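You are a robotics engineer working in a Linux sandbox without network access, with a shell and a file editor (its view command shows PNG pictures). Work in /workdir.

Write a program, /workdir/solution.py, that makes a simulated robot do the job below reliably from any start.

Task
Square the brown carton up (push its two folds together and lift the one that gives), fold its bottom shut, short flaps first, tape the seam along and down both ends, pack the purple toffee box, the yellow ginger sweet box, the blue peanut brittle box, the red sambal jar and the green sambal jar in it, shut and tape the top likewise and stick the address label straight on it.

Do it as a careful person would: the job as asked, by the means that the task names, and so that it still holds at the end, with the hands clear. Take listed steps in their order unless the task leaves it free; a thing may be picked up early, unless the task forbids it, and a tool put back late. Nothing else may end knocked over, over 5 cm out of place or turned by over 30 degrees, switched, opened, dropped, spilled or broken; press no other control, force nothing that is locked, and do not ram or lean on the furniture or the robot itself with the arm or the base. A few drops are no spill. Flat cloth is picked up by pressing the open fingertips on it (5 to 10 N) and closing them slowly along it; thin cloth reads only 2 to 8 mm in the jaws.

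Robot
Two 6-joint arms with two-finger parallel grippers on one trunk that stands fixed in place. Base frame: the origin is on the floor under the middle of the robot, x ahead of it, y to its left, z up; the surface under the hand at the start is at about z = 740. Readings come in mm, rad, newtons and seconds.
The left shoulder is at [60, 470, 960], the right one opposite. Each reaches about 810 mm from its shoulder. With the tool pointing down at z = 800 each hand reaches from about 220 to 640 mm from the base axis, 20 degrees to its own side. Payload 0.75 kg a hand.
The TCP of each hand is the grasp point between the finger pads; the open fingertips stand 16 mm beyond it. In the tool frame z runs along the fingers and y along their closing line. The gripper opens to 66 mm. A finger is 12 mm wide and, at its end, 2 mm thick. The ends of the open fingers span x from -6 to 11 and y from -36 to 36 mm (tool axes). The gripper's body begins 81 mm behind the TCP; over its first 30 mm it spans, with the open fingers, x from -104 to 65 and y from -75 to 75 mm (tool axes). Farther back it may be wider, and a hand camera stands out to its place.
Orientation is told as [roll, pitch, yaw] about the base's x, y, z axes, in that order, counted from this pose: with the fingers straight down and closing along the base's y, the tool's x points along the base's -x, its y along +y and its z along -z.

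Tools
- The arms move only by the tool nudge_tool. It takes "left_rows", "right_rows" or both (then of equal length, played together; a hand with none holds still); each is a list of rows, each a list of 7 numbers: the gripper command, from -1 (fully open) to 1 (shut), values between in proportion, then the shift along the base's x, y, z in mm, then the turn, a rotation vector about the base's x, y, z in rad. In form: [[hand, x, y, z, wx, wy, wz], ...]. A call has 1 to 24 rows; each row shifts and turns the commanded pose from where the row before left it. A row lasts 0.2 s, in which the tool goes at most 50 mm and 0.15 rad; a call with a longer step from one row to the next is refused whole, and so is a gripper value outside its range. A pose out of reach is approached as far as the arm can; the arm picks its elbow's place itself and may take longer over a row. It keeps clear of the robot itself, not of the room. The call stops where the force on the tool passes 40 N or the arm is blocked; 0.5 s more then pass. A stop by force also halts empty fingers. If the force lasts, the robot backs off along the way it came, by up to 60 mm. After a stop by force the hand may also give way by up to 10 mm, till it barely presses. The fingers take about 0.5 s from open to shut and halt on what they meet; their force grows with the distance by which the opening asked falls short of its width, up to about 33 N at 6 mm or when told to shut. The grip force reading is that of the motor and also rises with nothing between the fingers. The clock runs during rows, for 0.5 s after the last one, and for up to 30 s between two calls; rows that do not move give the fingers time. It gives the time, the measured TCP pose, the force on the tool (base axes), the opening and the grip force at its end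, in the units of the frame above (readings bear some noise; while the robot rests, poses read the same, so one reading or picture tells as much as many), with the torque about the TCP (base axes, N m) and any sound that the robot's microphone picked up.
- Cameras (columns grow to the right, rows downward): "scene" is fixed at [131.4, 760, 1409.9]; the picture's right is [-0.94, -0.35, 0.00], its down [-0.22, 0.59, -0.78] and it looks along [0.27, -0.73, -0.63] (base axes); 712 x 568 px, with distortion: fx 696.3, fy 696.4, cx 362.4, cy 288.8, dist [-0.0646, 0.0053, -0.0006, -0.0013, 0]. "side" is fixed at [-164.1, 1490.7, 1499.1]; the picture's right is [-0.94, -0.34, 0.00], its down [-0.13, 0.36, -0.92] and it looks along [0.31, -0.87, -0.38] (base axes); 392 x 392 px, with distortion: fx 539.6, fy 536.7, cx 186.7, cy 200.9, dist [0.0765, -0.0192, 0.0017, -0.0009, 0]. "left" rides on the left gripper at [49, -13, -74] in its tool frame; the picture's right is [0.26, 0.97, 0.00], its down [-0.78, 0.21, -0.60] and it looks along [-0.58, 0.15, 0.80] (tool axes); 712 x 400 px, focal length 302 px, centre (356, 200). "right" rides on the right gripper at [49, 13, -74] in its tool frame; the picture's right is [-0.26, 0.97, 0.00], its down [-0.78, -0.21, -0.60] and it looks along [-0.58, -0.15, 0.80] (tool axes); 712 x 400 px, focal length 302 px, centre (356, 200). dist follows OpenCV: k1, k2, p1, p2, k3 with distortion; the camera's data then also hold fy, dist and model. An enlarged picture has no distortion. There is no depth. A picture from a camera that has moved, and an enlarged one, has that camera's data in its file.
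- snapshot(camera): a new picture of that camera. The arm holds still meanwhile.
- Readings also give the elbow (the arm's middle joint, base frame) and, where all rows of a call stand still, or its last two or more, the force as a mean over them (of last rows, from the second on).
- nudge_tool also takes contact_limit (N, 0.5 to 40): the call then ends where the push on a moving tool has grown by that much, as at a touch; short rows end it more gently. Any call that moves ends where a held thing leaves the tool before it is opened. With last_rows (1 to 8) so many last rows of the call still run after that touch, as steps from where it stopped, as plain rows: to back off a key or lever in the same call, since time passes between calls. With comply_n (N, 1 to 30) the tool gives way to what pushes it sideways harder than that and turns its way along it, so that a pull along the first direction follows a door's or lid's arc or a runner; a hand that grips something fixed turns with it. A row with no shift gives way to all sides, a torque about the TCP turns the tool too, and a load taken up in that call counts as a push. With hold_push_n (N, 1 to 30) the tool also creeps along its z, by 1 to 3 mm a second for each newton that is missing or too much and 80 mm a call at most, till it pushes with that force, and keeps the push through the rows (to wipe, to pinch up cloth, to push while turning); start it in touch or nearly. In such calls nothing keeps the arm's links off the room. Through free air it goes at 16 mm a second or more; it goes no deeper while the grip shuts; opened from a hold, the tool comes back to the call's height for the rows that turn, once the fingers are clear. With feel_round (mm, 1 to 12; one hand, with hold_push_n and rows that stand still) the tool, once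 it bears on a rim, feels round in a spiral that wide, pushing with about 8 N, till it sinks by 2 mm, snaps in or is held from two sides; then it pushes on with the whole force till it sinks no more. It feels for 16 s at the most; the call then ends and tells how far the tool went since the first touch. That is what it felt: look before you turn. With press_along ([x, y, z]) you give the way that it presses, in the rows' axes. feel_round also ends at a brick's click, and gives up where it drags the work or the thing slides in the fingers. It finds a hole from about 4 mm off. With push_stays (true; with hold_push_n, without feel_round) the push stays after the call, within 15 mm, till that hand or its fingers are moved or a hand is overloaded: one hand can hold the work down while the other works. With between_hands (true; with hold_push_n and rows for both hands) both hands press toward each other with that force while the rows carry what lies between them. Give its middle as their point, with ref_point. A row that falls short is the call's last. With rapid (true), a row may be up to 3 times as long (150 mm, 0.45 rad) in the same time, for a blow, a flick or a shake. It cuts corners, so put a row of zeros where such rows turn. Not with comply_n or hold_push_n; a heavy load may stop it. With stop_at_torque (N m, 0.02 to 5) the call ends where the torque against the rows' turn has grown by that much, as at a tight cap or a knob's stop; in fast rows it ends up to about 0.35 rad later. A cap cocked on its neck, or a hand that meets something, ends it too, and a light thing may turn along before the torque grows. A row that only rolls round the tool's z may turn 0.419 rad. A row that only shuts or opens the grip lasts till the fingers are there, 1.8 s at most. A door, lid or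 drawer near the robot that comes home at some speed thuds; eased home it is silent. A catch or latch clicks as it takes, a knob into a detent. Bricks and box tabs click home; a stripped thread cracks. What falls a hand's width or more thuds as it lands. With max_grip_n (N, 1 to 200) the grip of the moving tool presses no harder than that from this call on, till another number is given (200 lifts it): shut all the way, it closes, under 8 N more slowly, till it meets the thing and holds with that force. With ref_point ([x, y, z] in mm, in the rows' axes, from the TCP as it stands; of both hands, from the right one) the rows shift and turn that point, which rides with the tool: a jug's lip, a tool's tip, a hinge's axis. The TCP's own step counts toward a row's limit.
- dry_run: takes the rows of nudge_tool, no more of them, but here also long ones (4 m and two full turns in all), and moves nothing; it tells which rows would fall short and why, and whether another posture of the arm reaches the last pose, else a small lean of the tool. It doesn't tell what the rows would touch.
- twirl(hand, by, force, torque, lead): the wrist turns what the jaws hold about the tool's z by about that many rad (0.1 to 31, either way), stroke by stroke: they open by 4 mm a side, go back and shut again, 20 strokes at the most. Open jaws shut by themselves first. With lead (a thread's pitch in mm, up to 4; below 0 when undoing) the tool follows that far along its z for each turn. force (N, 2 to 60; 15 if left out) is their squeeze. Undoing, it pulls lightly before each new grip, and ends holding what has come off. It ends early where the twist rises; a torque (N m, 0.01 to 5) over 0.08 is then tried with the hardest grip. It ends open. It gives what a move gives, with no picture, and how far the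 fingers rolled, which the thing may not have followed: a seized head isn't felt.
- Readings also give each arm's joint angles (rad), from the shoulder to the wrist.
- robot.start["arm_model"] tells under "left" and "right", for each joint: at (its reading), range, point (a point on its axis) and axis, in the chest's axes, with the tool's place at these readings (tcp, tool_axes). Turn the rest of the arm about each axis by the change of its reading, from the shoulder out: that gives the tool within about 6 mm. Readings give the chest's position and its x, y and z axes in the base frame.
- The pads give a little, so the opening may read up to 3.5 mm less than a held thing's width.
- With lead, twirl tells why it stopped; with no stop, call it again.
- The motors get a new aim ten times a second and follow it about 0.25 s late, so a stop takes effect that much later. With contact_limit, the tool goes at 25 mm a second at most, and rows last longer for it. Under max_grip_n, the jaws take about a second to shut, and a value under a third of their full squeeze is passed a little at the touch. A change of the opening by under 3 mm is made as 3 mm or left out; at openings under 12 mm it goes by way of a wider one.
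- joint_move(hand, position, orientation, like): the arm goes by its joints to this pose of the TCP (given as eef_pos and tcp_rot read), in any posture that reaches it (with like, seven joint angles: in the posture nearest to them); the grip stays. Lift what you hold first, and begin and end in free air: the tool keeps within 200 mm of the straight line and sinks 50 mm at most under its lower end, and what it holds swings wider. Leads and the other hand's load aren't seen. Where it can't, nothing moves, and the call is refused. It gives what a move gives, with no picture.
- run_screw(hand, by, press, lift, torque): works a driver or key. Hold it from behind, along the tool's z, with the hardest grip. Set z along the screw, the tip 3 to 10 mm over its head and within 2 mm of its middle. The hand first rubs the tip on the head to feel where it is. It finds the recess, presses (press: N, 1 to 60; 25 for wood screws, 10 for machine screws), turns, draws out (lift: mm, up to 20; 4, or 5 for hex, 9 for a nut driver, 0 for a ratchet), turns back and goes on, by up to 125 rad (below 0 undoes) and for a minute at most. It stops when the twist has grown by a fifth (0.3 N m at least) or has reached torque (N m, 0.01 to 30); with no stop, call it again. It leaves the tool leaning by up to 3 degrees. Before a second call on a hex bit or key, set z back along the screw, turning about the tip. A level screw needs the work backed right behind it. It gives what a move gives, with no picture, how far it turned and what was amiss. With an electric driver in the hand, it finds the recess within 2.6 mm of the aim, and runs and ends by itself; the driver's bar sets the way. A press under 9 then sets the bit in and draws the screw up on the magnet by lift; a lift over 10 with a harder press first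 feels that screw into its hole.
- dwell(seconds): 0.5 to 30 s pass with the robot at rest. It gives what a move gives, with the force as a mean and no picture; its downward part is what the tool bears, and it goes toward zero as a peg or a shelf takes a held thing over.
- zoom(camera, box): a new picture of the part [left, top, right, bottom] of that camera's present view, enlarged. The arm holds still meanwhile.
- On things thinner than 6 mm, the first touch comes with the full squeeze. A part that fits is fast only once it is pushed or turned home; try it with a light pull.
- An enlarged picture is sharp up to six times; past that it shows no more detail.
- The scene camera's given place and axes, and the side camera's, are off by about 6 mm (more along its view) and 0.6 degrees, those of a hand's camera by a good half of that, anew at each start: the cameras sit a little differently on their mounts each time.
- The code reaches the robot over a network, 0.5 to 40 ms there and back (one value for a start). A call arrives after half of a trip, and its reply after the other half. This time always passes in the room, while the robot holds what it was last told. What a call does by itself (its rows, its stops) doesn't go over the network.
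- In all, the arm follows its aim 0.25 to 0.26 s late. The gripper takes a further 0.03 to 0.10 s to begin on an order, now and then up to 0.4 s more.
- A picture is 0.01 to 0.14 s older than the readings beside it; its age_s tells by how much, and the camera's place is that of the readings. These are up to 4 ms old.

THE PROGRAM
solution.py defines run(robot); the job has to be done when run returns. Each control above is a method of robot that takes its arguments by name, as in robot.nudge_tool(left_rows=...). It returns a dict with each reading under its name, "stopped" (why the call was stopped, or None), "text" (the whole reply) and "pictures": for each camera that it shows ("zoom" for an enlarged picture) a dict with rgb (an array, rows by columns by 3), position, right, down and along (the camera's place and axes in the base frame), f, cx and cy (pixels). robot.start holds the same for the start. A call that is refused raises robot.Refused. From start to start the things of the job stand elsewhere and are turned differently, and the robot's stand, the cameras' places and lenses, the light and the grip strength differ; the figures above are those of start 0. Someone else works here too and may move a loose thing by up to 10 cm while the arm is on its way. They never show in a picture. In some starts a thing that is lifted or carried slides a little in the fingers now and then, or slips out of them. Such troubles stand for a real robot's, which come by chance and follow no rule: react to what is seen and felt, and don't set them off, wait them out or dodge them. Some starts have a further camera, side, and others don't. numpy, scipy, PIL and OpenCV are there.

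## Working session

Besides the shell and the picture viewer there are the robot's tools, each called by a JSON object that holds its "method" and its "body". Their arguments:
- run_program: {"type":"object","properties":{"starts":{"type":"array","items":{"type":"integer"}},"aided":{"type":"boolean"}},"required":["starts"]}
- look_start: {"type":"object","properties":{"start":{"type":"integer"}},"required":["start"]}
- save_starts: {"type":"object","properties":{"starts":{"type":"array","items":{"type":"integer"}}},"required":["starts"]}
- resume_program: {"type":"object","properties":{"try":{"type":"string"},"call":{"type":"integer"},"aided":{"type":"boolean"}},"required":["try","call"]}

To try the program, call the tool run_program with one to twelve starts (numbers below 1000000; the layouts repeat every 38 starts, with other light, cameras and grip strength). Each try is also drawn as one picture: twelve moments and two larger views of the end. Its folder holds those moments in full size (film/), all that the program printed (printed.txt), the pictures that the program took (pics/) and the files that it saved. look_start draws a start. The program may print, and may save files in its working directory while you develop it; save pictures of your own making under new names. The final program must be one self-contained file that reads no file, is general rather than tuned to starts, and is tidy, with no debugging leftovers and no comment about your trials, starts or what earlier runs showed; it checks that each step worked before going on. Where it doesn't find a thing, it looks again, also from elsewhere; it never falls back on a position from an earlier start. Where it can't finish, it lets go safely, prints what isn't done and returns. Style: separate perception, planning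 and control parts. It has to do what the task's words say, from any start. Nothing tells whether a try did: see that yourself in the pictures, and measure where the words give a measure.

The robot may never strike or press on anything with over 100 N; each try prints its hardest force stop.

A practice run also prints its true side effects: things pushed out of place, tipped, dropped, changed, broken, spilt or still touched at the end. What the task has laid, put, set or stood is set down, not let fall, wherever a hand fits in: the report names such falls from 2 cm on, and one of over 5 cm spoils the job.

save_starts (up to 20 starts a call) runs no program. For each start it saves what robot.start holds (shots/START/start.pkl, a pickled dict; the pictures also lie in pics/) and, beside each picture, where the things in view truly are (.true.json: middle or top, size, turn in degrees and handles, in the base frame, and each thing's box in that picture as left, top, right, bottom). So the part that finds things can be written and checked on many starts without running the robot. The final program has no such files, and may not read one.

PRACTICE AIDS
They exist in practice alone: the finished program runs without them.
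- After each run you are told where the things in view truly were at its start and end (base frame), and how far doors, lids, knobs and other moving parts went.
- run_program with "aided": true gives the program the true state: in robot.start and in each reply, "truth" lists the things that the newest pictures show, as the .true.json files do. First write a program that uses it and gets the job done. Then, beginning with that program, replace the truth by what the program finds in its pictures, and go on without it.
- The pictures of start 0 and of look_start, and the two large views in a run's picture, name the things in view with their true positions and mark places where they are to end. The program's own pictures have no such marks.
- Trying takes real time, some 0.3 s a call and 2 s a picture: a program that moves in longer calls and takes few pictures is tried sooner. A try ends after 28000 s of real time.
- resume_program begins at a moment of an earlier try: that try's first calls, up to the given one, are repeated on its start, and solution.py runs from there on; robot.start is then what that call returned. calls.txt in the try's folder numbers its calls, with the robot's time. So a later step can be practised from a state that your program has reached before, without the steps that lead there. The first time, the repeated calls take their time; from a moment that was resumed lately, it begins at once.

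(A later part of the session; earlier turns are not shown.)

```bash
cd /workdir; cat src/30_planning.py src/32_hands.py
```

```text
# ======================================================================================================
# Planning
# ======================================================================================================

class Block:
    """An upright box that the arms keep clear of."""

    def __init__(self, centre, size, yaw=0.0):
        self.centre, self.half, self.axes = np.asarray(centre, float), np.asarray(size, float) / 2, rot_z(yaw)

    def distance(self, points):
        beyond = np.abs((points - self.centre) @ self.axes) - self.half
        return np.linalg.norm(np.maximum(beyond, 0), axis=1) + np.minimum(beyond.max(axis=1), 0)


class Cloud:
    """Points seen on something that the arms keep clear of."""

    def __init__(self, points):
        self.tree = cKDTree(points)

    def distance(self, points):
        return self.tree.query(points)[0] - 15


TABLE_BLOCK = Block((600, 0, TABLE - 200), (1000, 3000, 400))
STAND = [Block((0, 0, 700), (260, 1200, 280)), Block((-160, 0, 1100), (200, 240, 700))]


def hand_balls(gap):
    """Balls (x, y, z, radius in the tool frame) that cover a hand whose fingers are `gap` apart."""
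    finger = [(2.5, 2, 11, 6), (2.5, 5, -2, 10), (2.5, 9, -20, 13), (2.5, 14, -40, 17), (2.5, 19, -64, 21)]
    body = [(0, 56, -96, 22), (0, -56, -96, 22), (0, 22, -98, 25), (0, -22, -98, 25), (30, 0, -100, 22),
            (55, 9, -85, 17), (55, -9, -85, 17), (-50, 0, -118, 26), (-86, 0, -117, 28), (0, 0, -140, 42),
            (0, 0, -190, 46)]
    return np.array([(x, s * (y + gap / 2), z, r) for x, y, z, r in finger for s in (1, -1)] + body, float)


def hand_clearance(pose, gap, obstacles):
    balls = hand_balls(gap)
    points = pose[0] + balls[:, :3] @ pose[1].T
    return min(float((o.distance(points) - balls[:, 3]).min()) for o in obstacles)


def arm_balls(arm, q):
    """Centres and radii of balls that cover an arm and its load."""
    p, tool, elbow, wrist, _ = arm.chain(q + arm.zero)
    hand = np.vstack([hand_balls(arm.width), arm.load])
    links = [wrist + (elbow - wrist) * t for t in (0.2, 0.4, 0.6, 0.8, 1)] + [(elbow + arm.shoulder) / 2]
    return np.vstack([p + hand[:, :3] @ tool.T, links]), np.r_[hand[:, 3], 42, 42, 44, 46, 55, 50]


def arm_clearance(arm, q, obstacles, other=None):
    """How far the arm stays from the obstacles, and from the balls of the other arm."""
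    points, radii = arm_balls(arm, q)
    least = min(float((o.distance(points) - radii).min()) for o in obstacles)
    if other is not None:
        apart = np.linalg.norm(points[:, None] - other[0][None], axis=2) - radii[:, None] - other[1][None]
        least = min(least, float(apart.min()) - 10)
    return least


def joint_distance(a, b):
    return float(np.abs((a - b) * (1, 1, 0.8, 0.4, 0.5, 0.25)).max())


def plan_route(arm, goal, obstacles, other, wanted=35.0):
    """Joint waypoints that take the arm to `goal` through free air."""
    rng = np.random.default_rng(0)
    ends = [arm_clearance(arm, q, obstacles, other) for q in (arm.q, goal)]

    def free(a, b):
        for t in np.linspace(0, 1, int(joint_distance(a, b) / 0.05) + 2):
            q = a + (b - a) * t
            allowed = min(wanted, *(c - 4 + 60 * joint_distance(q, e) for c, e in zip(ends, (arm.q, goal))))
            if arm_clearance(arm, q, obstacles, other) < allowed:
                return False
        return True

    def raised(q, by):
        return arm.nearest(q, shifted(arm.pose(q), by))

    if free(arm.q, goal):
        return [goal]
    for height in (60, 130, 200, 280):
        first, last = raised(arm.q, Z * height), raised(goal, Z * height)
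        for way in ([first, goal], [last, goal], [first, last, goal]):
            if all(free(a, b) for a, b in zip([arm.q] + way, way)):
                return way
    for attempt in range(150):
        first, last = (raised(q, rng.normal(0, 50, 3) + Z * 90) for q in (arm.q, goal))
        middle = np.clip((first + last) / 2 + rng.normal(0, 0.2 + attempt / 250, 6), JOINT_LOW, JOINT_HIGH)
        way = [first, middle, last, goal]
        if all(free(a, b) for a, b in zip([arm.q] + way, way)):
            return way
    raise Trouble("no free way for an arm")


def posture_for(arm, poses, tolerance=0.12):
    """Joint angles at the first of the poses from which the arm can pass through them all, and their cost."""
    best = (None, np.inf)
    reach = poses[0][0] - poses[0][1][:, 2] * WRIST - arm.shoulder
    within = shifted(poses[0], -unit(reach) * max(0.0, norm(reach) - 590))
    for seed in arm.solutions(within):
        q, first, cost = np.clip(seed, JOINT_LOW, JOINT_HIGH), None, 0.3 * (seed[4] < 0)
        worst = 0.0
        for pose in poses:
            q = arm.nearest(q, pose)
            first = q if first is None else first
            got = arm.pose(q)
            miss = max(norm(rotvec(got[1] @ pose[1].T)), norm(got[0] + got[1] @ TIP - pose[0] - pose[1] @ TIP) / 30)
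            worst = max(worst, np.inf if miss > tolerance else 5 * miss + max(0, 0.25 - joint_margin(q))
                        + 2 * max(0, 0.3 - abs(q[4])))
        if cost + worst < best[1]:
            best = (first, cost + worst)
    return best


def best_way(arm, ways, obstacles=(), gap=66.0, wanted=12.0, tolerance=0.12):
    """Of several (cost, poses, anything), the one that suits the arm best: its poses, the rest and its first angles."""
    rated = []
    for cost, poses, extra in ways:
        clear = min(hand_clearance(pose, gap, obstacles) for pose in poses) if obstacles else wanted
        if clear > -6:
            rated.append((cost + max(0.0, wanted - clear) / 8, poses, extra))
    best = (np.inf, None)
    for cost, poses, extra in sorted(rated, key=lambda way: way[0]):
        if cost >= best[0]:
            break
        q, strain = posture_for(arm, poses, tolerance)
        if q is not None:
            total = cost + strain + 0.1 * joint_distance(q, arm.q) + 0.2 * max(0.0, abs(q[3]) - 1.2)
            if total < best[0] and arm_clearance(arm, q, STAND) > 5:
                best = (total, (poses, extra, q))
    if best[1] is None:
        raise Trouble("no way for the hand to get there")
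    return best[1]


def leaning(yaw, lean):
    """Tool axes with x toward the yaw, and the fingers leaning from straight down toward it."""
    return frame(mix(-Z, heading(yaw), lean), x=heading(yaw))


def viewing_ways(arm, point, distance=130):
    """Poses, as (cost, [pose], None), from which the arm's camera looks down on a point between the open fingers."""
    outward = unit(flat(point - arm.shoulder))
    for lean, turn in itertools.product((0, 20, 35, 50), range(0, 360, 45)):
        pose = placed(point, frame(mix(-Z, outward, lean * DEG), x=rot_z(turn * DEG) @ outward), vec(-25, 0, distance))
        yield 3 + 3 * unit(pose[1] @ (-74, 0, distance + 74))[2], [pose], None


def end_viewing_ways(arm, carton, end):
    """Poses from which the arm's camera sees an end wall of the shut carton and half of its top."""
    outward, wall = unit(flat(carton.centre - arm.shoulder)), carton.axes[:, 0] * end
    for lean, turn, away in itertools.product((0, 15, 30), (0, 20, -20), (50, 35)):
        axes = frame(mix(-Z, outward, lean * DEG), x=rot_z(turn * DEG) @ wall)
        yield lean / 40 + abs(turn) / 50 + (50 - away) / 40, [(carton.at(end * (END + away), 0, TOP + 45), axes)], None


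def grasp_ways(thing, leans):
    """Ways down onto a piece of goods, as (cost, [above, at], lean)."""
    grip = thing.place + Z * (44 if thing.round else 24)
    for yaw in np.arange(0, 2 * np.pi, np.pi / 8) if thing.round else (thing.yaw, thing.yaw + np.pi):
        for lean, cost in leans:
            at = grip, leaning(yaw, lean)
            yield cost, [(at_height(grip, thing.level + 108), at[1]), at], lean


def in_the_way(thing, zones):
    outline = np.array([(x, y, 0) for x in (-0.5, 0, 0.5) for y in (-0.5, 0, 0.5)]) * thing.size * (0.85 if thing.round else 1)
    return min(zone.distance(thing.place + outline @ rot_z(thing.yaw).T).min() for zone in zones)


def parking_places(thing, place, shoulder, zones):
    """Free places (cost, point, yaw) for a piece of goods outside the zones, the best first."""
    others = [other.block() for other in place.goods if other is not thing] + [place.clutter] * (place.clutter is not None)
    places = []
    for x, y in itertools.product(np.arange(place.low[0], 640, 15), np.arange(250, place.high[1], 15)):
        point = vec(x, y, TABLE)
        radius = norm(flat(point - shoulder))
        for yaw in (0, np.pi / 2) if 230 < radius < 560 else ():
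            body, jaws = (point + Z * 20 + np.array([(a, b, 0) for a in (-1, 0, 1) for b in (-1, 0, 1)]) * half @ rot_z(yaw).T
                          for half in (thing.size / 2, vec(15, 52, 0)))
            room = min((body[:, :2] - place.low).min() - 12, (place.high - body[:, :2]).min() - 12,
                       *(zone.distance(body).min() for zone in zones),
                       *(other.distance(np.vstack([body, jaws])).min() - 8 for other in others))
            if room > 0:
                crowding = sum(max(0, 32 - other.distance(body).min()) for other in others)
                places.append((max(0, 12 - room) / 12 + crowding / 12 + max(0, radius - 480) / 100
                               + norm(point - thing.place) / 600 - min(room, 40) / 400, point, yaw))
    return sorted(places, key=lambda entry: entry[0])


class FoldHands:
    """Poses of the two hands at the folds of the flat carton; u runs from the left fold to the right one.

    The right hand leans so that its outer fingertip is `bite` lower than the inner one, which lies on the carton.
    """

    GAP = 30

    def __init__(self, left, right, blank, bite):
        self.left, self.right = left, right
        self.u = heading(BLANK_YAW + wrap(blank.yaw - BLANK_YAW, np.pi))
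        self.v, self.steep = cross(Z, self.u), np.arccos(bite / self.GAP) / DEG
        left.point = vec(2.5, -2 * np.sign(self.stop(Z)[1][:, 1] @ self.u), 16)
        right.point = vec(2.5, self.GAP / 2 * np.sign(self.lifter(Z)[1][:, 1] @ self.u), 16)

    def stop(self, point, slope=52):
        return placed(point, frame(mix(self.u, -Z, slope * DEG), x=-self.v), self.left.point)

    def lifter(self, point, slope=None, lean=0):
        axes = frame(mix(-self.u, -Z, (slope or self.steep) * DEG), x=-self.v)
        return placed(point, rot(self.u * lean * DEG) @ axes, self.right.point)

    def on_arc(self, hinge, degrees, more=0):
        return self.lifter(hinge + mix(self.u, Z, degrees * DEG) * (2 * HALF_WIDTH + more),
                           np.interp(degrees, (45, 90), (72, 83)), np.interp(degrees, (90, 135), (0, -18)))


class FlapHand:
    """Poses in which a fingertip lies on the outer face of one of the carton's upper flaps.

    `stances` tells, for some angles of the flap, how far the hand leans outward and along the hinge. With a gap,
    the flap begins between the fingers; without, the shut fingers push with their edge.
    """

    def __init__(self, arm, carton, k, gap, offset, stances, flip=1):
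        self.arm, self.carton, self.k, self.gap, self.offset, self.flip = arm, carton, k, gap, offset, flip
        self.stances, self.degrees = np.transpose(stances), carton.upper[k] / DEG - 12

    def pose(self, degrees, radius=66.0, lean=None):
        hinge, onward, normal = self.carton.flap(self.k, degrees * DEG)
        _, outward, along = self.carton.side(self.k)
        usual, slant = (np.interp(degrees, self.stances[0], row) for row in self.stances[1:])
        down = -Z - outward * np.tan((usual if lean is None else lean) * DEG) - along * np.tan(slant * DEG)
        spot = hinge + onward * radius + normal * BOARD + along * self.offset
        if self.gap:
            return placed(spot, frame(down, y=outward * self.flip), vec(2.5, self.flip * self.gap / 2, 16))
        return placed(spot, frame(down, x=-outward), vec(np.interp(degrees, (50, 100), (10, -5)), 0, 16))

    def resistance(self, degrees):
        """The force that the hand has to exert."""
        return -self.carton.flap(self.k, degrees * DEG)[2] * (3.5 if self.k in SHORT else 5.5)



class GunHand:
    """Poses of the tool that holds the tape gun."""

    BALLS = np.array([(20, 0, 29, 45), (35, 9, 29, 56), (-110, -17, 29, 22), (-145, -17, 29, 18), (100, -25, 29, 35), (141, -50, 29, 28)])

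    def __init__(self, arm, seat):
        self.seat = seat
        arm.point, arm.weight = seat[0] + seat[1] @ ROLLER, 4.6
        arm.load = np.c_[seat[0] + self.BALLS[:, :3] @ seat[1].T, self.BALLS[:, 3]]

    def lying(self, gun):
        return chained((gun.place, rot_z(gun.yaw)), inverse(self.seat))

    def rolling(self, carton, along, up, degrees):
        """The roller is over the seam's line, and the gun points down, turned by `degrees` toward the far end.

        At the walls it is also turned a little about the vertical, which keeps its side plate off them.
        """
        s = heading(carton.yaw + np.interp(along, (-130, -80, 80, 130), (7, 0, 0, -6)) * DEG)
        x, y = mix(-Z, s, degrees * DEG), mix(s, Z, degrees * DEG)
        return chained(placed(carton.at(along, 0, up), np.column_stack([x, y, cross(x, y)]), ROLLER), inverse(self.seat))



class Clamp:
    """Poses in which the hands squeeze the long walls: two fingertips of the left hand against one of the right."""

    def __init__(self, along, up):
        self.spot = vec(along, 0, up)

    def left(self, pose, pitch, away=0.0):
        centre, axes = pose
        n = axes[:, 1]
        return placed(centre + axes @ self.spot + n * (HALF_WIDTH + BOARD + 3 + away),
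                      frame(mix(-n, -axes[:, 2], pitch * DEG), y=-axes[:, 0]), TIP)

    def right(self, pose, away=0.0):
        centre, axes = pose
        n = axes[:, 1]
        return placed(centre + axes @ self.spot - n * (HALF_WIDTH + BOARD + 3 + away),
                      frame(mix(mix(n, cross(Z, n), 22 * DEG), -Z, 40 * DEG), x=cross(Z, n)), TIP)


def sliding(carton, place, yaw):
    """Poses of the carton on its way over the table to a place."""
    end = at_height(place, carton.centre[2]), rot_z(yaw)
    return [blend(carton.pose, end, t) for t in np.linspace(0, 1, 7)[1:]]


def turning_over(pose, spot):
    """Poses of the carton, each with the angle turned, while its far end goes up and over."""
    corners = box_corners(vec(250, 180, 2 * HALF_HEIGHT + FLAP + BOARD)) - Z * (FLAP - BOARD) / 2 - spot
    for t in np.linspace(0, 1, 17)[1:]:
        angle = np.interp(t, (1 / 8, 7 / 8), (0, np.pi))
        axes = pose[1] @ rot_y(-angle)
        height = TABLE - (corners @ axes.T)[:, 2].min() + np.interp(t, (0, 1 / 8, 7 / 8, 1), (0, 35, 35, 0))
        yield placed(at_height(pose[0], height), axes, spot), angle


FLOOR = TABLE + 2 * BOARD


class Slot:
    """A place in the carton. The hand is too wide to come down upright beside a wall.

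    So it leans toward the middle: along the seam by the way it has taken the thing, and across it by tilting the
    thing, which rocks back when it is let go. It comes down `spare` beyond the place, with its camera toward `facing`.
    """

    def __init__(self, along, across, tilt, lean, spare, facing, level=FLOOR):
        self.along, self.across, self.tilt, self.lean = along, across, tilt * DEG, lean * DEG
        self.spare, self.facing, self.level = spare, facing, level

    def way(self, carton, thing, held, aside=0.0):
        """Tool poses above the carton, on its floor before the place, and at the place."""
        s, n = carton.axes[:, 0], carton.axes[:, 1]
        axes = rot_z(carton.yaw) @ held[1].T
        axes = axes if axes[:, 0] @ s * self.facing > 0 else rot_z(np.pi) @ axes
        height = (thing.size[1] * np.sin(self.tilt) + thing.size[2] * np.cos(self.tilt)) / 2
        middle, tilt = at_height(carton.at(self.along, self.across, 0), self.level + height), s * self.tilt * np.sign(self.across)
        at = placed(middle, rot(tilt) @ axes, held[0] + held[1][:, 2] * thing.size[2] / 2)
        offset = s * self.spare + n * (aside - (at[0] - at[1][:, 2] * 85 - carton.centre) @ n)
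        above = shifted(turned(at, rot(-tilt * 0.8), middle), offset + Z * (205 + FLOOR - self.level))
        return [above] + [shifted(at, offset + Z * lift) for lift in (120, 22, 7)] + [shifted(at, Z * 3), at]


SLOTS = {"red": Slot(-87, 37, 22, 24, 8, -1), "green": Slot(-87, -37, 22, 24, 8, -1), "purple": Slot(-2, 30, 19, 0, 12, 1),
         "blue": Slot(0, -42, 24, 0, 12, 1), "yellow": Slot(-12, 40, 22, 0, 0, -1, FLOOR + 32)}


class LabelHand:
    """Poses of the tool that pinches one end of the label, which hangs from the fingertips by its free length."""

    PITCH, DROOP, BITE, FREE = 35 * DEG, 12 * DEG, 12.0, 102.0

    def __init__(self, turn, flip):
        self.axes = frame(mix(X, -Z, self.PITCH), y=Z * flip) @ rot_y(turn * DEG)

    def pose(self, tip, onward, steeper=0):
        return placed(tip, frame(Z, x=onward) @ rot_y(steeper * DEG) @ self.axes, TIP)

    def taking(self, label, onward):
        at = self.pose(label.place + Z * (label.size[2] + 3) - onward * (label.size[1] / 2 - self.BITE), onward)
        return [shifted(at, -onward * 35), at]

    def laying(self, end, onward):
        """From above the place, by way of the free end's first touch at `end`, until the label lies flat."""
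        arc = [end + mix(-onward, Z, angle) * (self.FREE - 2) for angle in np.linspace(self.PITCH + self.DROOP, 3 * DEG, 7)]
        return [self.pose(tip, onward) for tip in [arc[0] + Z * 40, arc[0] + Z * 12] + arc]

    def load(self):
        return np.array([(*(TIP + self.axes.T @ (mix(X, -Z, self.PITCH + self.DROOP) * r)), 40) for r in (30, 80)])


def label_ways(place):
    """Ways, as (cost, [before, at], hand), to the end of the label that sticks out of the feeder."""
    return [(abs(turn) / 25, hand.taking(place.label, place.behind_label()), hand) for turn in (0, 15, -15, 30, -30)
            for flip in (1, -1) for hand in [LabelHand(turn, flip)]]


WORK_PLACES = [vec(x, y, TABLE) for x, y in ((405, -90), (390, -80), (375, -70), (390, -45), (372, -45), (360, -25))]
WORK_YAW = -38 * DEG


def choose_work_place(place):
    """The first place for shutting the carton at which the tape gun and the hand that takes the label have room."""
    def room(point):
        carton = Carton(point + Z * (HALF_HEIGHT + BOARD), rot_z(WORK_YAW), np.pi / 2).changed(upper=np.pi / 2, lower=np.pi / 2)
        gun = np.array([carton.at(along, across, -20) for along in (124, 170, 215) for across in (-40, 0, 40)])
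        hand = max(min(hand_clearance(pose, 40, [carton]) for pose in poses) for _, poses, _ in label_ways(place))
        return min(place.feeder().distance(gun).min(), hand - 15, 15)

    return max(WORK_PLACES, key=room)
```

```bash
cd /workdir; cat src/40_control.py src/50_job.py
```

```text
# ======================================================================================================
# Control
# ======================================================================================================

STIFFNESS = vec(80, 260, 215, 55, 100, 22) * 1000
TORQUE_NOISE = vec(400, 600, 800, 200, 700, 50)
FRICTION = vec(0.23, 0.6, 0.47, 0.16, 0.13, 0.28) * DEG
SAG = vec(0, 0.69, 0.69, 0.67, 0.4, 0) * DEG
OVERTRAVEL = vec(0, 0, 0.13, 0, 0, 0)


class Arm(Kinematics):
    """An arm with its readings and with what it has been told. `point` is the spot of the tool that is steered."""

    def __init__(self, side):
        super().__init__(side)
        self.side, self.point = side, TIP
        self.q = self.sent = self.goal = self.last = None
        self.bias, self.sense = np.zeros(6), np.zeros(6)
        self.depth = self.effort = 0.0
        self.grip = -1.0
        self.width = self.squeeze = 0.0
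        self.force, self.torque = np.zeros(3), np.zeros(3)
        self.load, self.weight = np.zeros((0, 4)), 0.0

    def read(self, reply):
        self.q = np.delete(np.array(reply[self.side + "_joint angles"], float), 2)
        self.width, self.squeeze = reply[self.side + "_grip_width"], reply[self.side + "_finger_force"]
        self.force, self.torque = vec(*reply[self.side + "_contact_force"]), vec(*reply[self.side + "_wrist_torque"]) * 1000

    def forget_aim(self):
        self.sent, self.goal, self.last = self.q.copy(), self.q.copy(), self.q.copy()
        self.bias, self.depth, self.effort = np.zeros(6), 0.0, 0.0

    def unload(self):
        self.load, self.weight, self.point = np.zeros((0, 4)), 0.0, TIP

    def open_to(self, gap):
        self.grip = float(np.clip(1 - gap / 33, -1, 1))

    @property
    def now(self):
        return self.pose(self.q)

    @property
    def aim(self):
        return self.pose(self.goal)

    @property
    def where(self):
        p, axes = self.now
        return p + axes @ self.point

    @property
    def miss(self):
        """From where the steered point is to where it should be."""
        p, axes = self.aim
        return p + axes @ self.point - self.where

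    def levers(self, q, local):
        """How a point of the tool moves with each joint."""
        p, tool, elbow, wrist, axes = self.chain(q)
        return np.cross(axes, p + tool @ local - [self.shoulder, self.shoulder, elbow, wrist, wrist, wrist])

    def load_torques(self, q):
        return self.levers(q, self.load[0, :3])[:, 2] * self.weight if self.weight else 0.0

    def command(self, q, force=np.zeros(3)):
        """The angles to ask for so that the soft joints come to q, against their friction and a force to exert."""
        self.sense = np.clip(self.sense + (q + self.bias - self.last) / (0.25 * DEG), -1, 1)
        self.last = q + self.bias
        weights = np.r_[self.levers(q, -Z * WRIST)[:3, 2] / FOREARM, self.levers(q, 0 * Z)[3:, 2] / WRIST]
        torques = self.levers(q, self.point) @ force + self.load_torques(q)
        return np.clip(self.last + SAG * weights + self.sense * FRICTION + torques / STIFFNESS, JOINT_LOW - OVERTRAVEL, JOINT_HIGH)

    @property
    def felt(self):
        """The force on the steered point. With a long load it is best told from the joints that have least friction."""
        if not self.weight:
            return self.force
        torques = self.levers(self.q, 0 * Z) @ self.force + np.array(self.chain(self.q)[4]) @ self.torque + self.load_torques(self.q)
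        levers = self.levers(self.q, self.point) / TORQUE_NOISE[:, None]
        return np.linalg.solve(levers.T @ levers + np.eye(3) / 16, levers.T @ (torques / TORQUE_NOISE))

    def correct(self, push=None):
        """Learns from the last move. Along a push the aim follows the tool, and the force is corrected instead."""
        goal, miss = self.goal, self.miss
        if push is not None:
            along, newtons = push
            self.depth = float(np.clip(-miss @ along, -40, 40))
            self.effort = float(np.clip(self.effort + 0.5 * (newtons + self.felt @ along), -8, 6))
            aside = miss + along * self.depth
            goal = self.nearest(goal, shifted(self.aim, along * self.depth - aside / max(1, norm(aside) / 3)), self.point)
        elif self.force @ unit(miss + 1e-9) < -22:
            return
        self.bias = np.clip(self.bias + 0.7 * (goal - self.q), -0.1, 0.1)


class Rig:
    """Both arms. The joints are soft, so every call ends with a correction for the next one."""

    def __init__(self, robot):
        self.robot = robot
        self.left, self.right = self.arms = [Arm(side) for side in SIDES]
        self.heard = ""
        self.take(robot.start)
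        self.regain(*self.arms)

    def arm(self, side):
        return self.arms[SIDES.index(side)]

    def other(self, arm):
        return self.right if arm is self.left else self.left

    def take(self, reply):
        for arm in self.arms:
            arm.read(reply)
        self.heard += "".join(line for line in reply["text"].split("\n") if line.startswith("heard"))

    def wait(self, seconds):
        self.take(self.robot.dwell(seconds=seconds))

    def regain(self, *arms):
        """Tells the arms to be where they are, so that their commanded poses are known."""
        for arm in arms:
            arm.forget_aim()
            sent = arm.command(arm.q)
            p, axes = arm.read_pose(sent)
            angles = Rotation.from_matrix(axes * (-1, 1, -1)).as_euler("xyz")
            try:
                self.take(self.robot.joint_move(hand=arm.side, position=p.tolist(), orientation=angles.tolist(),
                                                like=np.insert(sent, 2, 0).tolist()))
                arm.sent = sent
            except self.robot.Refused:
                pass

    def play(self, ways, pace, tries=3, **options):
        """Takes the arms through their joint waypoints together, at `pace` mm a row at most."""
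        steps = {arm: [arm.sent] for arm in ways}
        for goals in zip(*ways.values()):
            count = max(self._row_count(arm, steps[arm][-1], q, pace) for arm, q in zip(ways, goals))
            for arm, q in zip(ways, goals):
                steps[arm] += list(np.linspace(steps[arm][-1], q, count + 1)[1:])
        for first in range(0, len(next(iter(steps.values()))) - 1, 24):
            rows = {}
            for arm in ways:
                poses = [arm.read_pose(q) for q in steps[arm][first:first + 25]]
                rows[arm.side + "_rows"] = [[arm.grip, *map(float, b[0] - a[0]), *map(float, rotvec(b[1] @ a[1].T))]
                                            for a, b in zip(poses, poses[1:])]
                arm.sent = steps[arm][first:first + 25][-1]
            reply = self.robot.nudge_tool(**rows, **options)
            self.take(reply)
            stopped = reply["stopped"] or ""
            slip = re.search(r"row (\d+) .(\w+) hand.: the held thing left", stopped)
            short = re.search(r"row (\d+): [^;]*; short by (?!0\.)", reply["text"])
            if not stopped and not short:
                continue
            aims = {arm: (arm.goal, arm.bias) for arm in ways}
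            self.regain(*ways)
            if slip and len(self.arm(slip[2]).load):
                raise Slip("the " + slip[2] + " hand has lost what it held")
            if stopped and not slip or not tries:
                raise Touch("an arm could not go on: " + (stopped or "it is at the end of its reach"))
            for arm in ways:
                arm.goal, arm.bias = aims[arm]
            inset = 0.03 * (4 - tries) * (not slip)
            rest = {arm: np.clip(steps[arm][first + int((slip or short)[1]):], JOINT_LOW - OVERTRAVEL + inset, JOINT_HIGH - inset)
                    for arm in ways}
            return self.play(rest, pace, tries - 1, **options)

    @staticmethod
    def _row_count(arm, a, b, pace):
        poses = [arm.read_pose(q) for q in np.linspace(a, b, 9)]
        need = max(max(norm(n[0] - p[0]) / pace, norm(rotvec(n[1] @ p[1].T)) / min(0.14, pace / 200))
                   for p, n in zip(poses, poses[1:]))
        return max(1, int(np.ceil(8 * need)), int(np.ceil(np.abs(a - b).max() / 0.2)))

    def swing(self, ways, pace=46):
        """Moves through free air by joint waypoints."""
        for arm, way in ways.items():
            arm.bias, arm.depth, arm.effort, arm.goal = arm.bias * (0, 0.4, 0.4, 0, 0, 0), 0.0, 0.0, way[-1]
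        self.play({arm: [arm.command(q) for q in way] for arm, way in ways.items()}, pace)
        for arm in ways:
            arm.correct()

    def follow(self, paths, pace=25, push=None, brace=None, learn=True, **options):
        """Moves the tools through poses.

        `push` maps an arm to a direction and the force to keep along it, `brace` to a force that it will have to exert.
        """
        push, brace, ways = push or {}, brace or {}, {arm: [] for arm in paths}
        for arm, poses in paths.items():
            along, newtons = push.get(arm, (np.zeros(3), 0.0))
            if arm not in push:
                arm.depth = arm.effort = 0.0
            for pose in poses:
                arm.goal = arm.nearest(arm.goal, pose, arm.point)
                deeper = arm.nearest(arm.goal, shifted(pose, along * arm.depth), arm.point)
                ways[arm].append(arm.command(deeper, along * (newtons + arm.effort) + brace.get(arm, 0)))
        self.play(ways, pace, **options)
        for arm in paths if learn else ():
            arm.correct(push.get(arm))

    def line(self, goals, pace=25, push=None, brace=None, **options):
        """Moves the tools straight to their poses."""
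        count = max(max(norm(pose[0] - arm.aim[0]) / 40, norm(rotvec(pose[1] @ arm.aim[1].T)) / 0.25)
                    for arm, pose in goals.items())
        shares = np.linspace(0, 1, int(count) + 2)[1:]
        self.follow({arm: [blend(arm.aim, pose, t) for t in shares] for arm, pose in goals.items()}, pace, push, brace, **options)

    def feel(self, arm, pose, newtons):
        """Moves a tool straight to a pose unless it meets something; tells whether it got there."""
        try:
            self.line({arm: pose}, contact_limit=newtons)
        except Touch:
            return False
        return True

    def settle(self, *arms, within=2.0, tries=4):
        """Corrects until the tools are where they should be."""
        for _ in range(tries):
            off = [arm for arm in arms if norm(arm.miss) > within or np.abs(arm.goal - arm.q).max() > within / 60]
            if not off:
                return
            self.follow({arm: [arm.aim] for arm in off})

    def press(self, push, tries=4):
        """Pushes the tools on from where they should be until they bear on something."""
        for _ in range(tries):
            before = {arm: arm.depth for arm in push}
            self.follow({arm: [arm.aim] for arm in push}, push=push)
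            if all(abs(arm.depth - before[arm]) < 1.5 for arm in push):
                return

    @staticmethod
    def ease(*arms):
        """Ends the arms' pushes: their aims stay where the pushes have taken the tools."""
        for arm in arms:
            arm.goal = arm.nearest(arm.goal, shifted(arm.aim, -arm.miss), arm.point)
            arm.depth = arm.effort = 0.0

    def set_fingers(self, gaps, newtons=200):
        """Opens or shuts fingers while the tools stand still."""
        for arm, gap in gaps.items():
            arm.open_to(gap)
        self.play({arm: [arm.sent] * (2 if newtons == 200 else 5) for arm in gaps}, 25, max_grip_n=newtons)

    def go(self, arm, q, obstacles, wanted=35.0, pace=46):
        """Takes an arm round the obstacles and the other arm to these joint angles."""
        other = self.other(arm)
        self.swing({arm: plan_route(arm, np.asarray(q, float), obstacles, arm_balls(other, other.q), wanted)}, pace)


class Eyes:
    """The cameras, with what is known of their errors."""

    def __init__(self, rig):
        self.rig, self.errors, self.gains = rig, {}, {}

    def look(self, source):
        arm = dict(zip(SIDES, self.rig.arms)).get(source)
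        view = View(self.rig.robot.snapshot(camera=source)["pictures"][source], source, arm, self.gains.get(source, 1.0))
        if self.errors:
            view.place, view.axes = view.corrected(self.errors[source], arm)
        return view

    def look_all(self):
        return [self.look(source) for source in ("scene",) + SIDES]

    def calibrate(self, views):
        """Learns the errors of cameras and joints from the views and corrects these; returns points seen in them."""
        arms = dict(zip(SIDES, self.rig.arms))
        self.gains = {source: white_balance([v for v in views if v.source == source]) for source in ("scene",) + SIDES}
        for view in views:
            view.colours = sort_colours(view.rgb * self.gains[view.source])
        calibration = Calibration(views, arms)
        if calibration.agree.sum() < 200:
            raise Trouble("the pictures have too little in common to calibrate the arms")
        self.errors = calibration.errors
        for view in views:
            view.place, view.axes = view.corrected(self.errors[view.source], arms.get(view.source))
        for side, arm in arms.items():
            arm.zero = self.errors[side][6:]
        return calibration.points


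# ======================================================================================================
# The job
# ======================================================================================================

SURVEY = {
    "left": [(0.43, 0.65, 1.09, 0.42, 1.88, -0.8), (0.24, 0.58, 1.38, 0.85, 1.26, -1.88),
             (0.37, -0.12, 2.52, 1.39, 0.67, -2.5), (0.28, 0.44, 1.28, -0.42, 1.88, -1.8),
             (-0.39, 0.96, 0.56, 0.21, 1.84, -1.31), (-0.2, 0.06, 1.66, -0.09, 1.92, -0.56),
             (0.52, 0.78, 0.75, 0.38, 1.66, 1.66), (0.43, 0.77, 0.84, 0.93, 1.58, 1.64),
             (0.0, -0.9, 2.45, 0.07, 0.91, 2.57), (-0.07, -0.55, 2.46, 0.75, 0.51, 2.19),
             (0.39, -0.23, 2.13, 0.57, 0.56, 2.75), (0.06, 0.39, 1.3, 0.02, 1.09, 2.82)],
    "right": [(0.2, 0.13, 1.73, 0.06, 1.49, 0.39), (0.12, -0.08, 1.97, 0.56, 1.02, 0.96),
              (0.03, -0.85, 2.76, 0.71, 0.55, 2.04), (0.48, 0.68, 1.35, 1.06, 1.67, 1.21),
              (-0.44, 0.03, 1.95, 0.97, 1.19, 0.71), (-1.15, -0.11, 2.55, 0.98, 1.14, 1.01),
              (0.3, 0.31, 1.86, 0.87, 1.42, -0.21), (0.38, 0.65, 0.92, 0.62, 1.62, -0.51),
              (0.37, 0.7, 0.9, 0.41, 1.63, -0.8), (0.27, 0.93, 0.77, 0.59, 1.83, -2.13),
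              (0.32, 0.39, 1.35, -0.65, 1.81, -1.86), (-0.46, 0.28, 2.0, 1.13, 0.97, -1.9)]}
UNSEEN = [Block((760, 55, 800), (300, 480, 200)), Block((800, 55, 900), (260, 480, 240)),
          Block((500, 0, 770), (700, 1500, 100))]
WATCH = {"left": (0.05, -0.05, 1.61, 0.36, 1.64, -1.68), "right": (0.0, -0.21, 1.78, 0.27, 1.62, -1.53)}
BLANK_PLACE, BLANK_YAW = vec(395, 15, TABLE), -np.pi / 2
WORK_ZONES = [Block((390, 0, TABLE), (400, 560, 400)), Block((395, 280, TABLE), (150, 130, 400))]
PACK_PLACE, PACK_YAW = vec(370, 70, TABLE), 0.0
GOODS_GRIP = 14
OVER = 148


class Job:
    def __init__(self, robot):
        self.rig = Rig(robot)
        self.eyes = Eyes(self.rig)
        self.left, self.right = self.rig.arms
        self.place = Workplace()

    def watch(self, *arms):
        """Takes the arms aside, with their cameras on the work."""
        for arm in arms or self.rig.arms:
            if joint_distance(arm.q, vec(*WATCH[arm.side])) > 0.1:
                arm.open_to(66)
                self.rig.go(arm, WATCH[arm.side], self.place.obstacles())

    def survey(self):
        """Looks over the table, calibrates the arms and finds everything."""
        rig, place, views = self.rig, self.place, []
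        for arm in rig.arms:
            arm.open_to(66)
            rig.go(arm, SURVEY[arm.side][0], [TABLE_BLOCK] + STAND + UNSEEN)
        for k in range(len(SURVEY["left"])):
            rig.swing({arm: [vec(*SURVEY[arm.side][k])] for arm in rig.arms})
            rig.wait(0.5)
            views += [self.eyes.look(side) for side in SIDES + ("scene",) * (k % 4 == 2)]
        points = self.eyes.calibrate(views)
        place.low, place.high = find_table(views)
        missing = place.find(views, place.things)
        if missing:
            raise Trouble("not found: " + ", ".join(thing.name for thing in missing))
        place.note_clutter(points)
        self.see_label()
        self.work = choose_work_place(place)
        DEV.say('work', self.work, place.low, place.high)

    def look_down(self, arm, point, distance=130):
        """Pictures of a point from the arm's camera close above it, and from the fixed one."""
        arm.open_to(66)
        obstacles = self.place.obstacles()
        self.rig.go(arm, best_way(arm, viewing_ways(arm, point, distance), obstacles, wanted=30)[2], obstacles)
        self.rig.wait(0.5)
        return [self.eyes.look(arm.side), self.eyes.look("scene")]

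    def see_label(self):
        label = self.place.label
        for _ in range(3):
            before = label.place
            if not label.locate(self.look_down(self.right, label.place + Z * label.size[2])):
                self.find_again(label, self.right)
            DEV.say('label', label.place, label.yaw / DEG, label.found)
            if norm(label.place - before) < 25:
                return

    def find_again(self, thing, arm):
        """Looks for a thing that is not where it was, from higher up and then all over the table."""
        self.watch(arm)
        views = self.eyes.look_all()
        if thing.locate(views):
            return
        for q in SURVEY[arm.side]:
            if arm_clearance(arm, vec(*q), self.place.obstacles()) > 30:
                self.rig.go(arm, q, self.place.obstacles())
                views.append(self.eyes.look(arm.side))
        thing.level = TABLE
        if self.place.find(views, [thing]):
            raise Trouble("the " + thing.name + " was lost")

    def pick(self, thing, arm, leans):
        """Lifts a piece of goods; returns its pose in the tool's frame as (place, axes)."""
        rig = self.rig
        for _ in range(5):
            arm.open_to(66)
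            around = self.place.obstacles(thing, self.place.blank)[1:]
            (above, at), _, q = best_way(arm, grasp_ways(thing, leans), around)
            rig.go(arm, q, self.place.obstacles(), 20)
            rig.settle(arm, within=4, tries=1)
            before = thing.place
            if not thing.locate([self.eyes.look(arm.side)]):
                self.find_again(thing, arm)
            if norm(thing.place - before) > 15 or norm(arm.aim[0] - above[0]) > 15:
                continue
            at = min((way[1][1] for way in grasp_ways(thing, leans)), key=lambda pose: norm(pose[1] - at[1]))
            rig.line({arm: shifted(at, Z * 45)})
            rig.settle(arm, within=2.5, tries=2)
            rig.line({arm: at}, 15)
            rig.settle(arm, within=3, tries=1)
            rig.set_fingers({arm: 0}, GOODS_GRIP)
            p, axes = arm.now
            held = abs(arm.width - thing.size[1] + 1) < 4.5
            if not held:
                rig.set_fingers({arm: 66})
            rig.line({arm: shifted(at, Z * 84)})
            if held:
                local = axes.T @ (thing.place - p) * (1, 0, 1), axes.T @ rot_z(np.arctan2(-axes[0, 1], axes[1, 1]))
                spread = np.linspace(-1, 1, 3)[:, None] * (thing.size[0] - thing.size[1]) / 2 * local[1][:, 0]
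                arm.load = np.c_[local[0] + local[1][:, 2] * thing.size[2] / 2 + spread, [thing.size[1] * 0.6] * 3]
                return local
        raise Trouble("the " + thing.name + " could not be picked up")

    def carry(self, thing, arm, places, level=TABLE):
        """Picks up a piece of goods and sets it down at the first of the places that suits."""
        rig = self.rig
        origin, axes = self.pick(thing, arm, [(lean * DEG, abs(lean) / 80) for lean in (0, -15, 15, -30, 30, -42, 42)])
        ways = [(cost, [shifted(pose, Z * 84), pose], (point, yaw)) for cost, point, yaw in places[:25] for turn in (0, np.pi)
                for pose in [placed(at_height(point, level), rot_z(yaw + turn) @ axes.T, origin)]]
        (_, at), (point, yaw), q = best_way(arm, ways, self.place.obstacles(thing, self.place.blank)[1:], tolerance=0.02)
        rig.go(arm, q, self.place.obstacles(thing), 12)
        rig.line({arm: shifted(at, Z * 20)})
        rig.line({arm: at}, 10)
        rig.settle(arm, within=3, tries=1)
        rig.set_fingers({arm: 66})
        arm.unload()
        thing.place, thing.yaw, thing.level = at_height(point, level), yaw, level
        rig.line({arm: shifted(at, Z * 84)}, 35)

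    def clear_room(self):
        """Sets aside the goods that lie where the carton is worked on."""
        place, left = self.place, self.left
        for _ in range(12):
            todo = [thing for thing in place.goods if in_the_way(thing, WORK_ZONES) < -2 or thing.level > TABLE]
            if not todo:
                return
            thing = max(todo, key=lambda t: (t.level, min(in_the_way(t, [o.block()]) for o in place.goods if o is not t) > 25, t.place[1]))
            places = parking_places(thing, place, left.shoulder, WORK_ZONES)
            if norm(flat(thing.place - left.shoulder)) < 700:
                self.watch(self.right)
                self.carry(thing, left, places)
            else:
                self.watch(left)
                shared = vec(place.blank.place[0], 10, TABLE)
                self.carry(thing, self.right, [(0, shared, -np.pi / 4)], TABLE + 13)
        raise Trouble("the goods could not be set aside")

    def place_blank(self):
        """Drags the flat carton, with the fingertips of both hands, to where it can be squared up."""
        rig, blank = self.rig, self.place.blank
        for _ in range(4):
            self.watch()
            if not blank.locate(self.eyes.look_all()):
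                self.find_again(blank, self.right)
            start, yaw = blank.place, BLANK_YAW + wrap(blank.yaw - BLANK_YAW, np.pi)
            if norm(start - BLANK_PLACE) < 20 and abs(yaw - BLANK_YAW) < 5 * DEG:
                return
            track = [(start + (BLANK_PLACE - start) * t, yaw + (BLANK_YAW - yaw) * t ** 2) for t in np.linspace(0, 1, 7)]
            paths = {}
            for arm in rig.arms:
                spots = [centre + heading(angle) * 135 * arm.sign + Z * 12 for centre, angle in track]
                outward = np.arctan2(*(spots[3] - arm.shoulder)[1::-1])
                ways = [(abs(lean - 20) / 60, [placed(p, leaning(outward + np.pi, -lean * DEG), TIP) for p in [spots[0] + Z * 85] + spots], None)
                        for lean in (20, 30, 40, 50)]
                (_, *paths[arm]), _, q = best_way(arm, ways)
                arm.open_to(0)
                rig.go(arm, q, self.place.obstacles(), 20)
            rig.line({arm: shifted(paths[arm][0], Z * 8) for arm in rig.arms})
            push = {arm: (-Z, 9) for arm in rig.arms}
            rig.follow({arm: paths[arm][:1] for arm in rig.arms})
            rig.press(push)
            for part in (slice(1, 3), slice(3, 5), slice(5, 7), slice(6, 7)):
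                rig.follow({arm: paths[arm][part] for arm in rig.arms}, 15, push)
            blank.place, blank.yaw = track[-1]
            rig.line({arm: shifted(arm.aim, Z * 80) for arm in rig.arms})
        raise Trouble("the flat carton could not be put in place")
```

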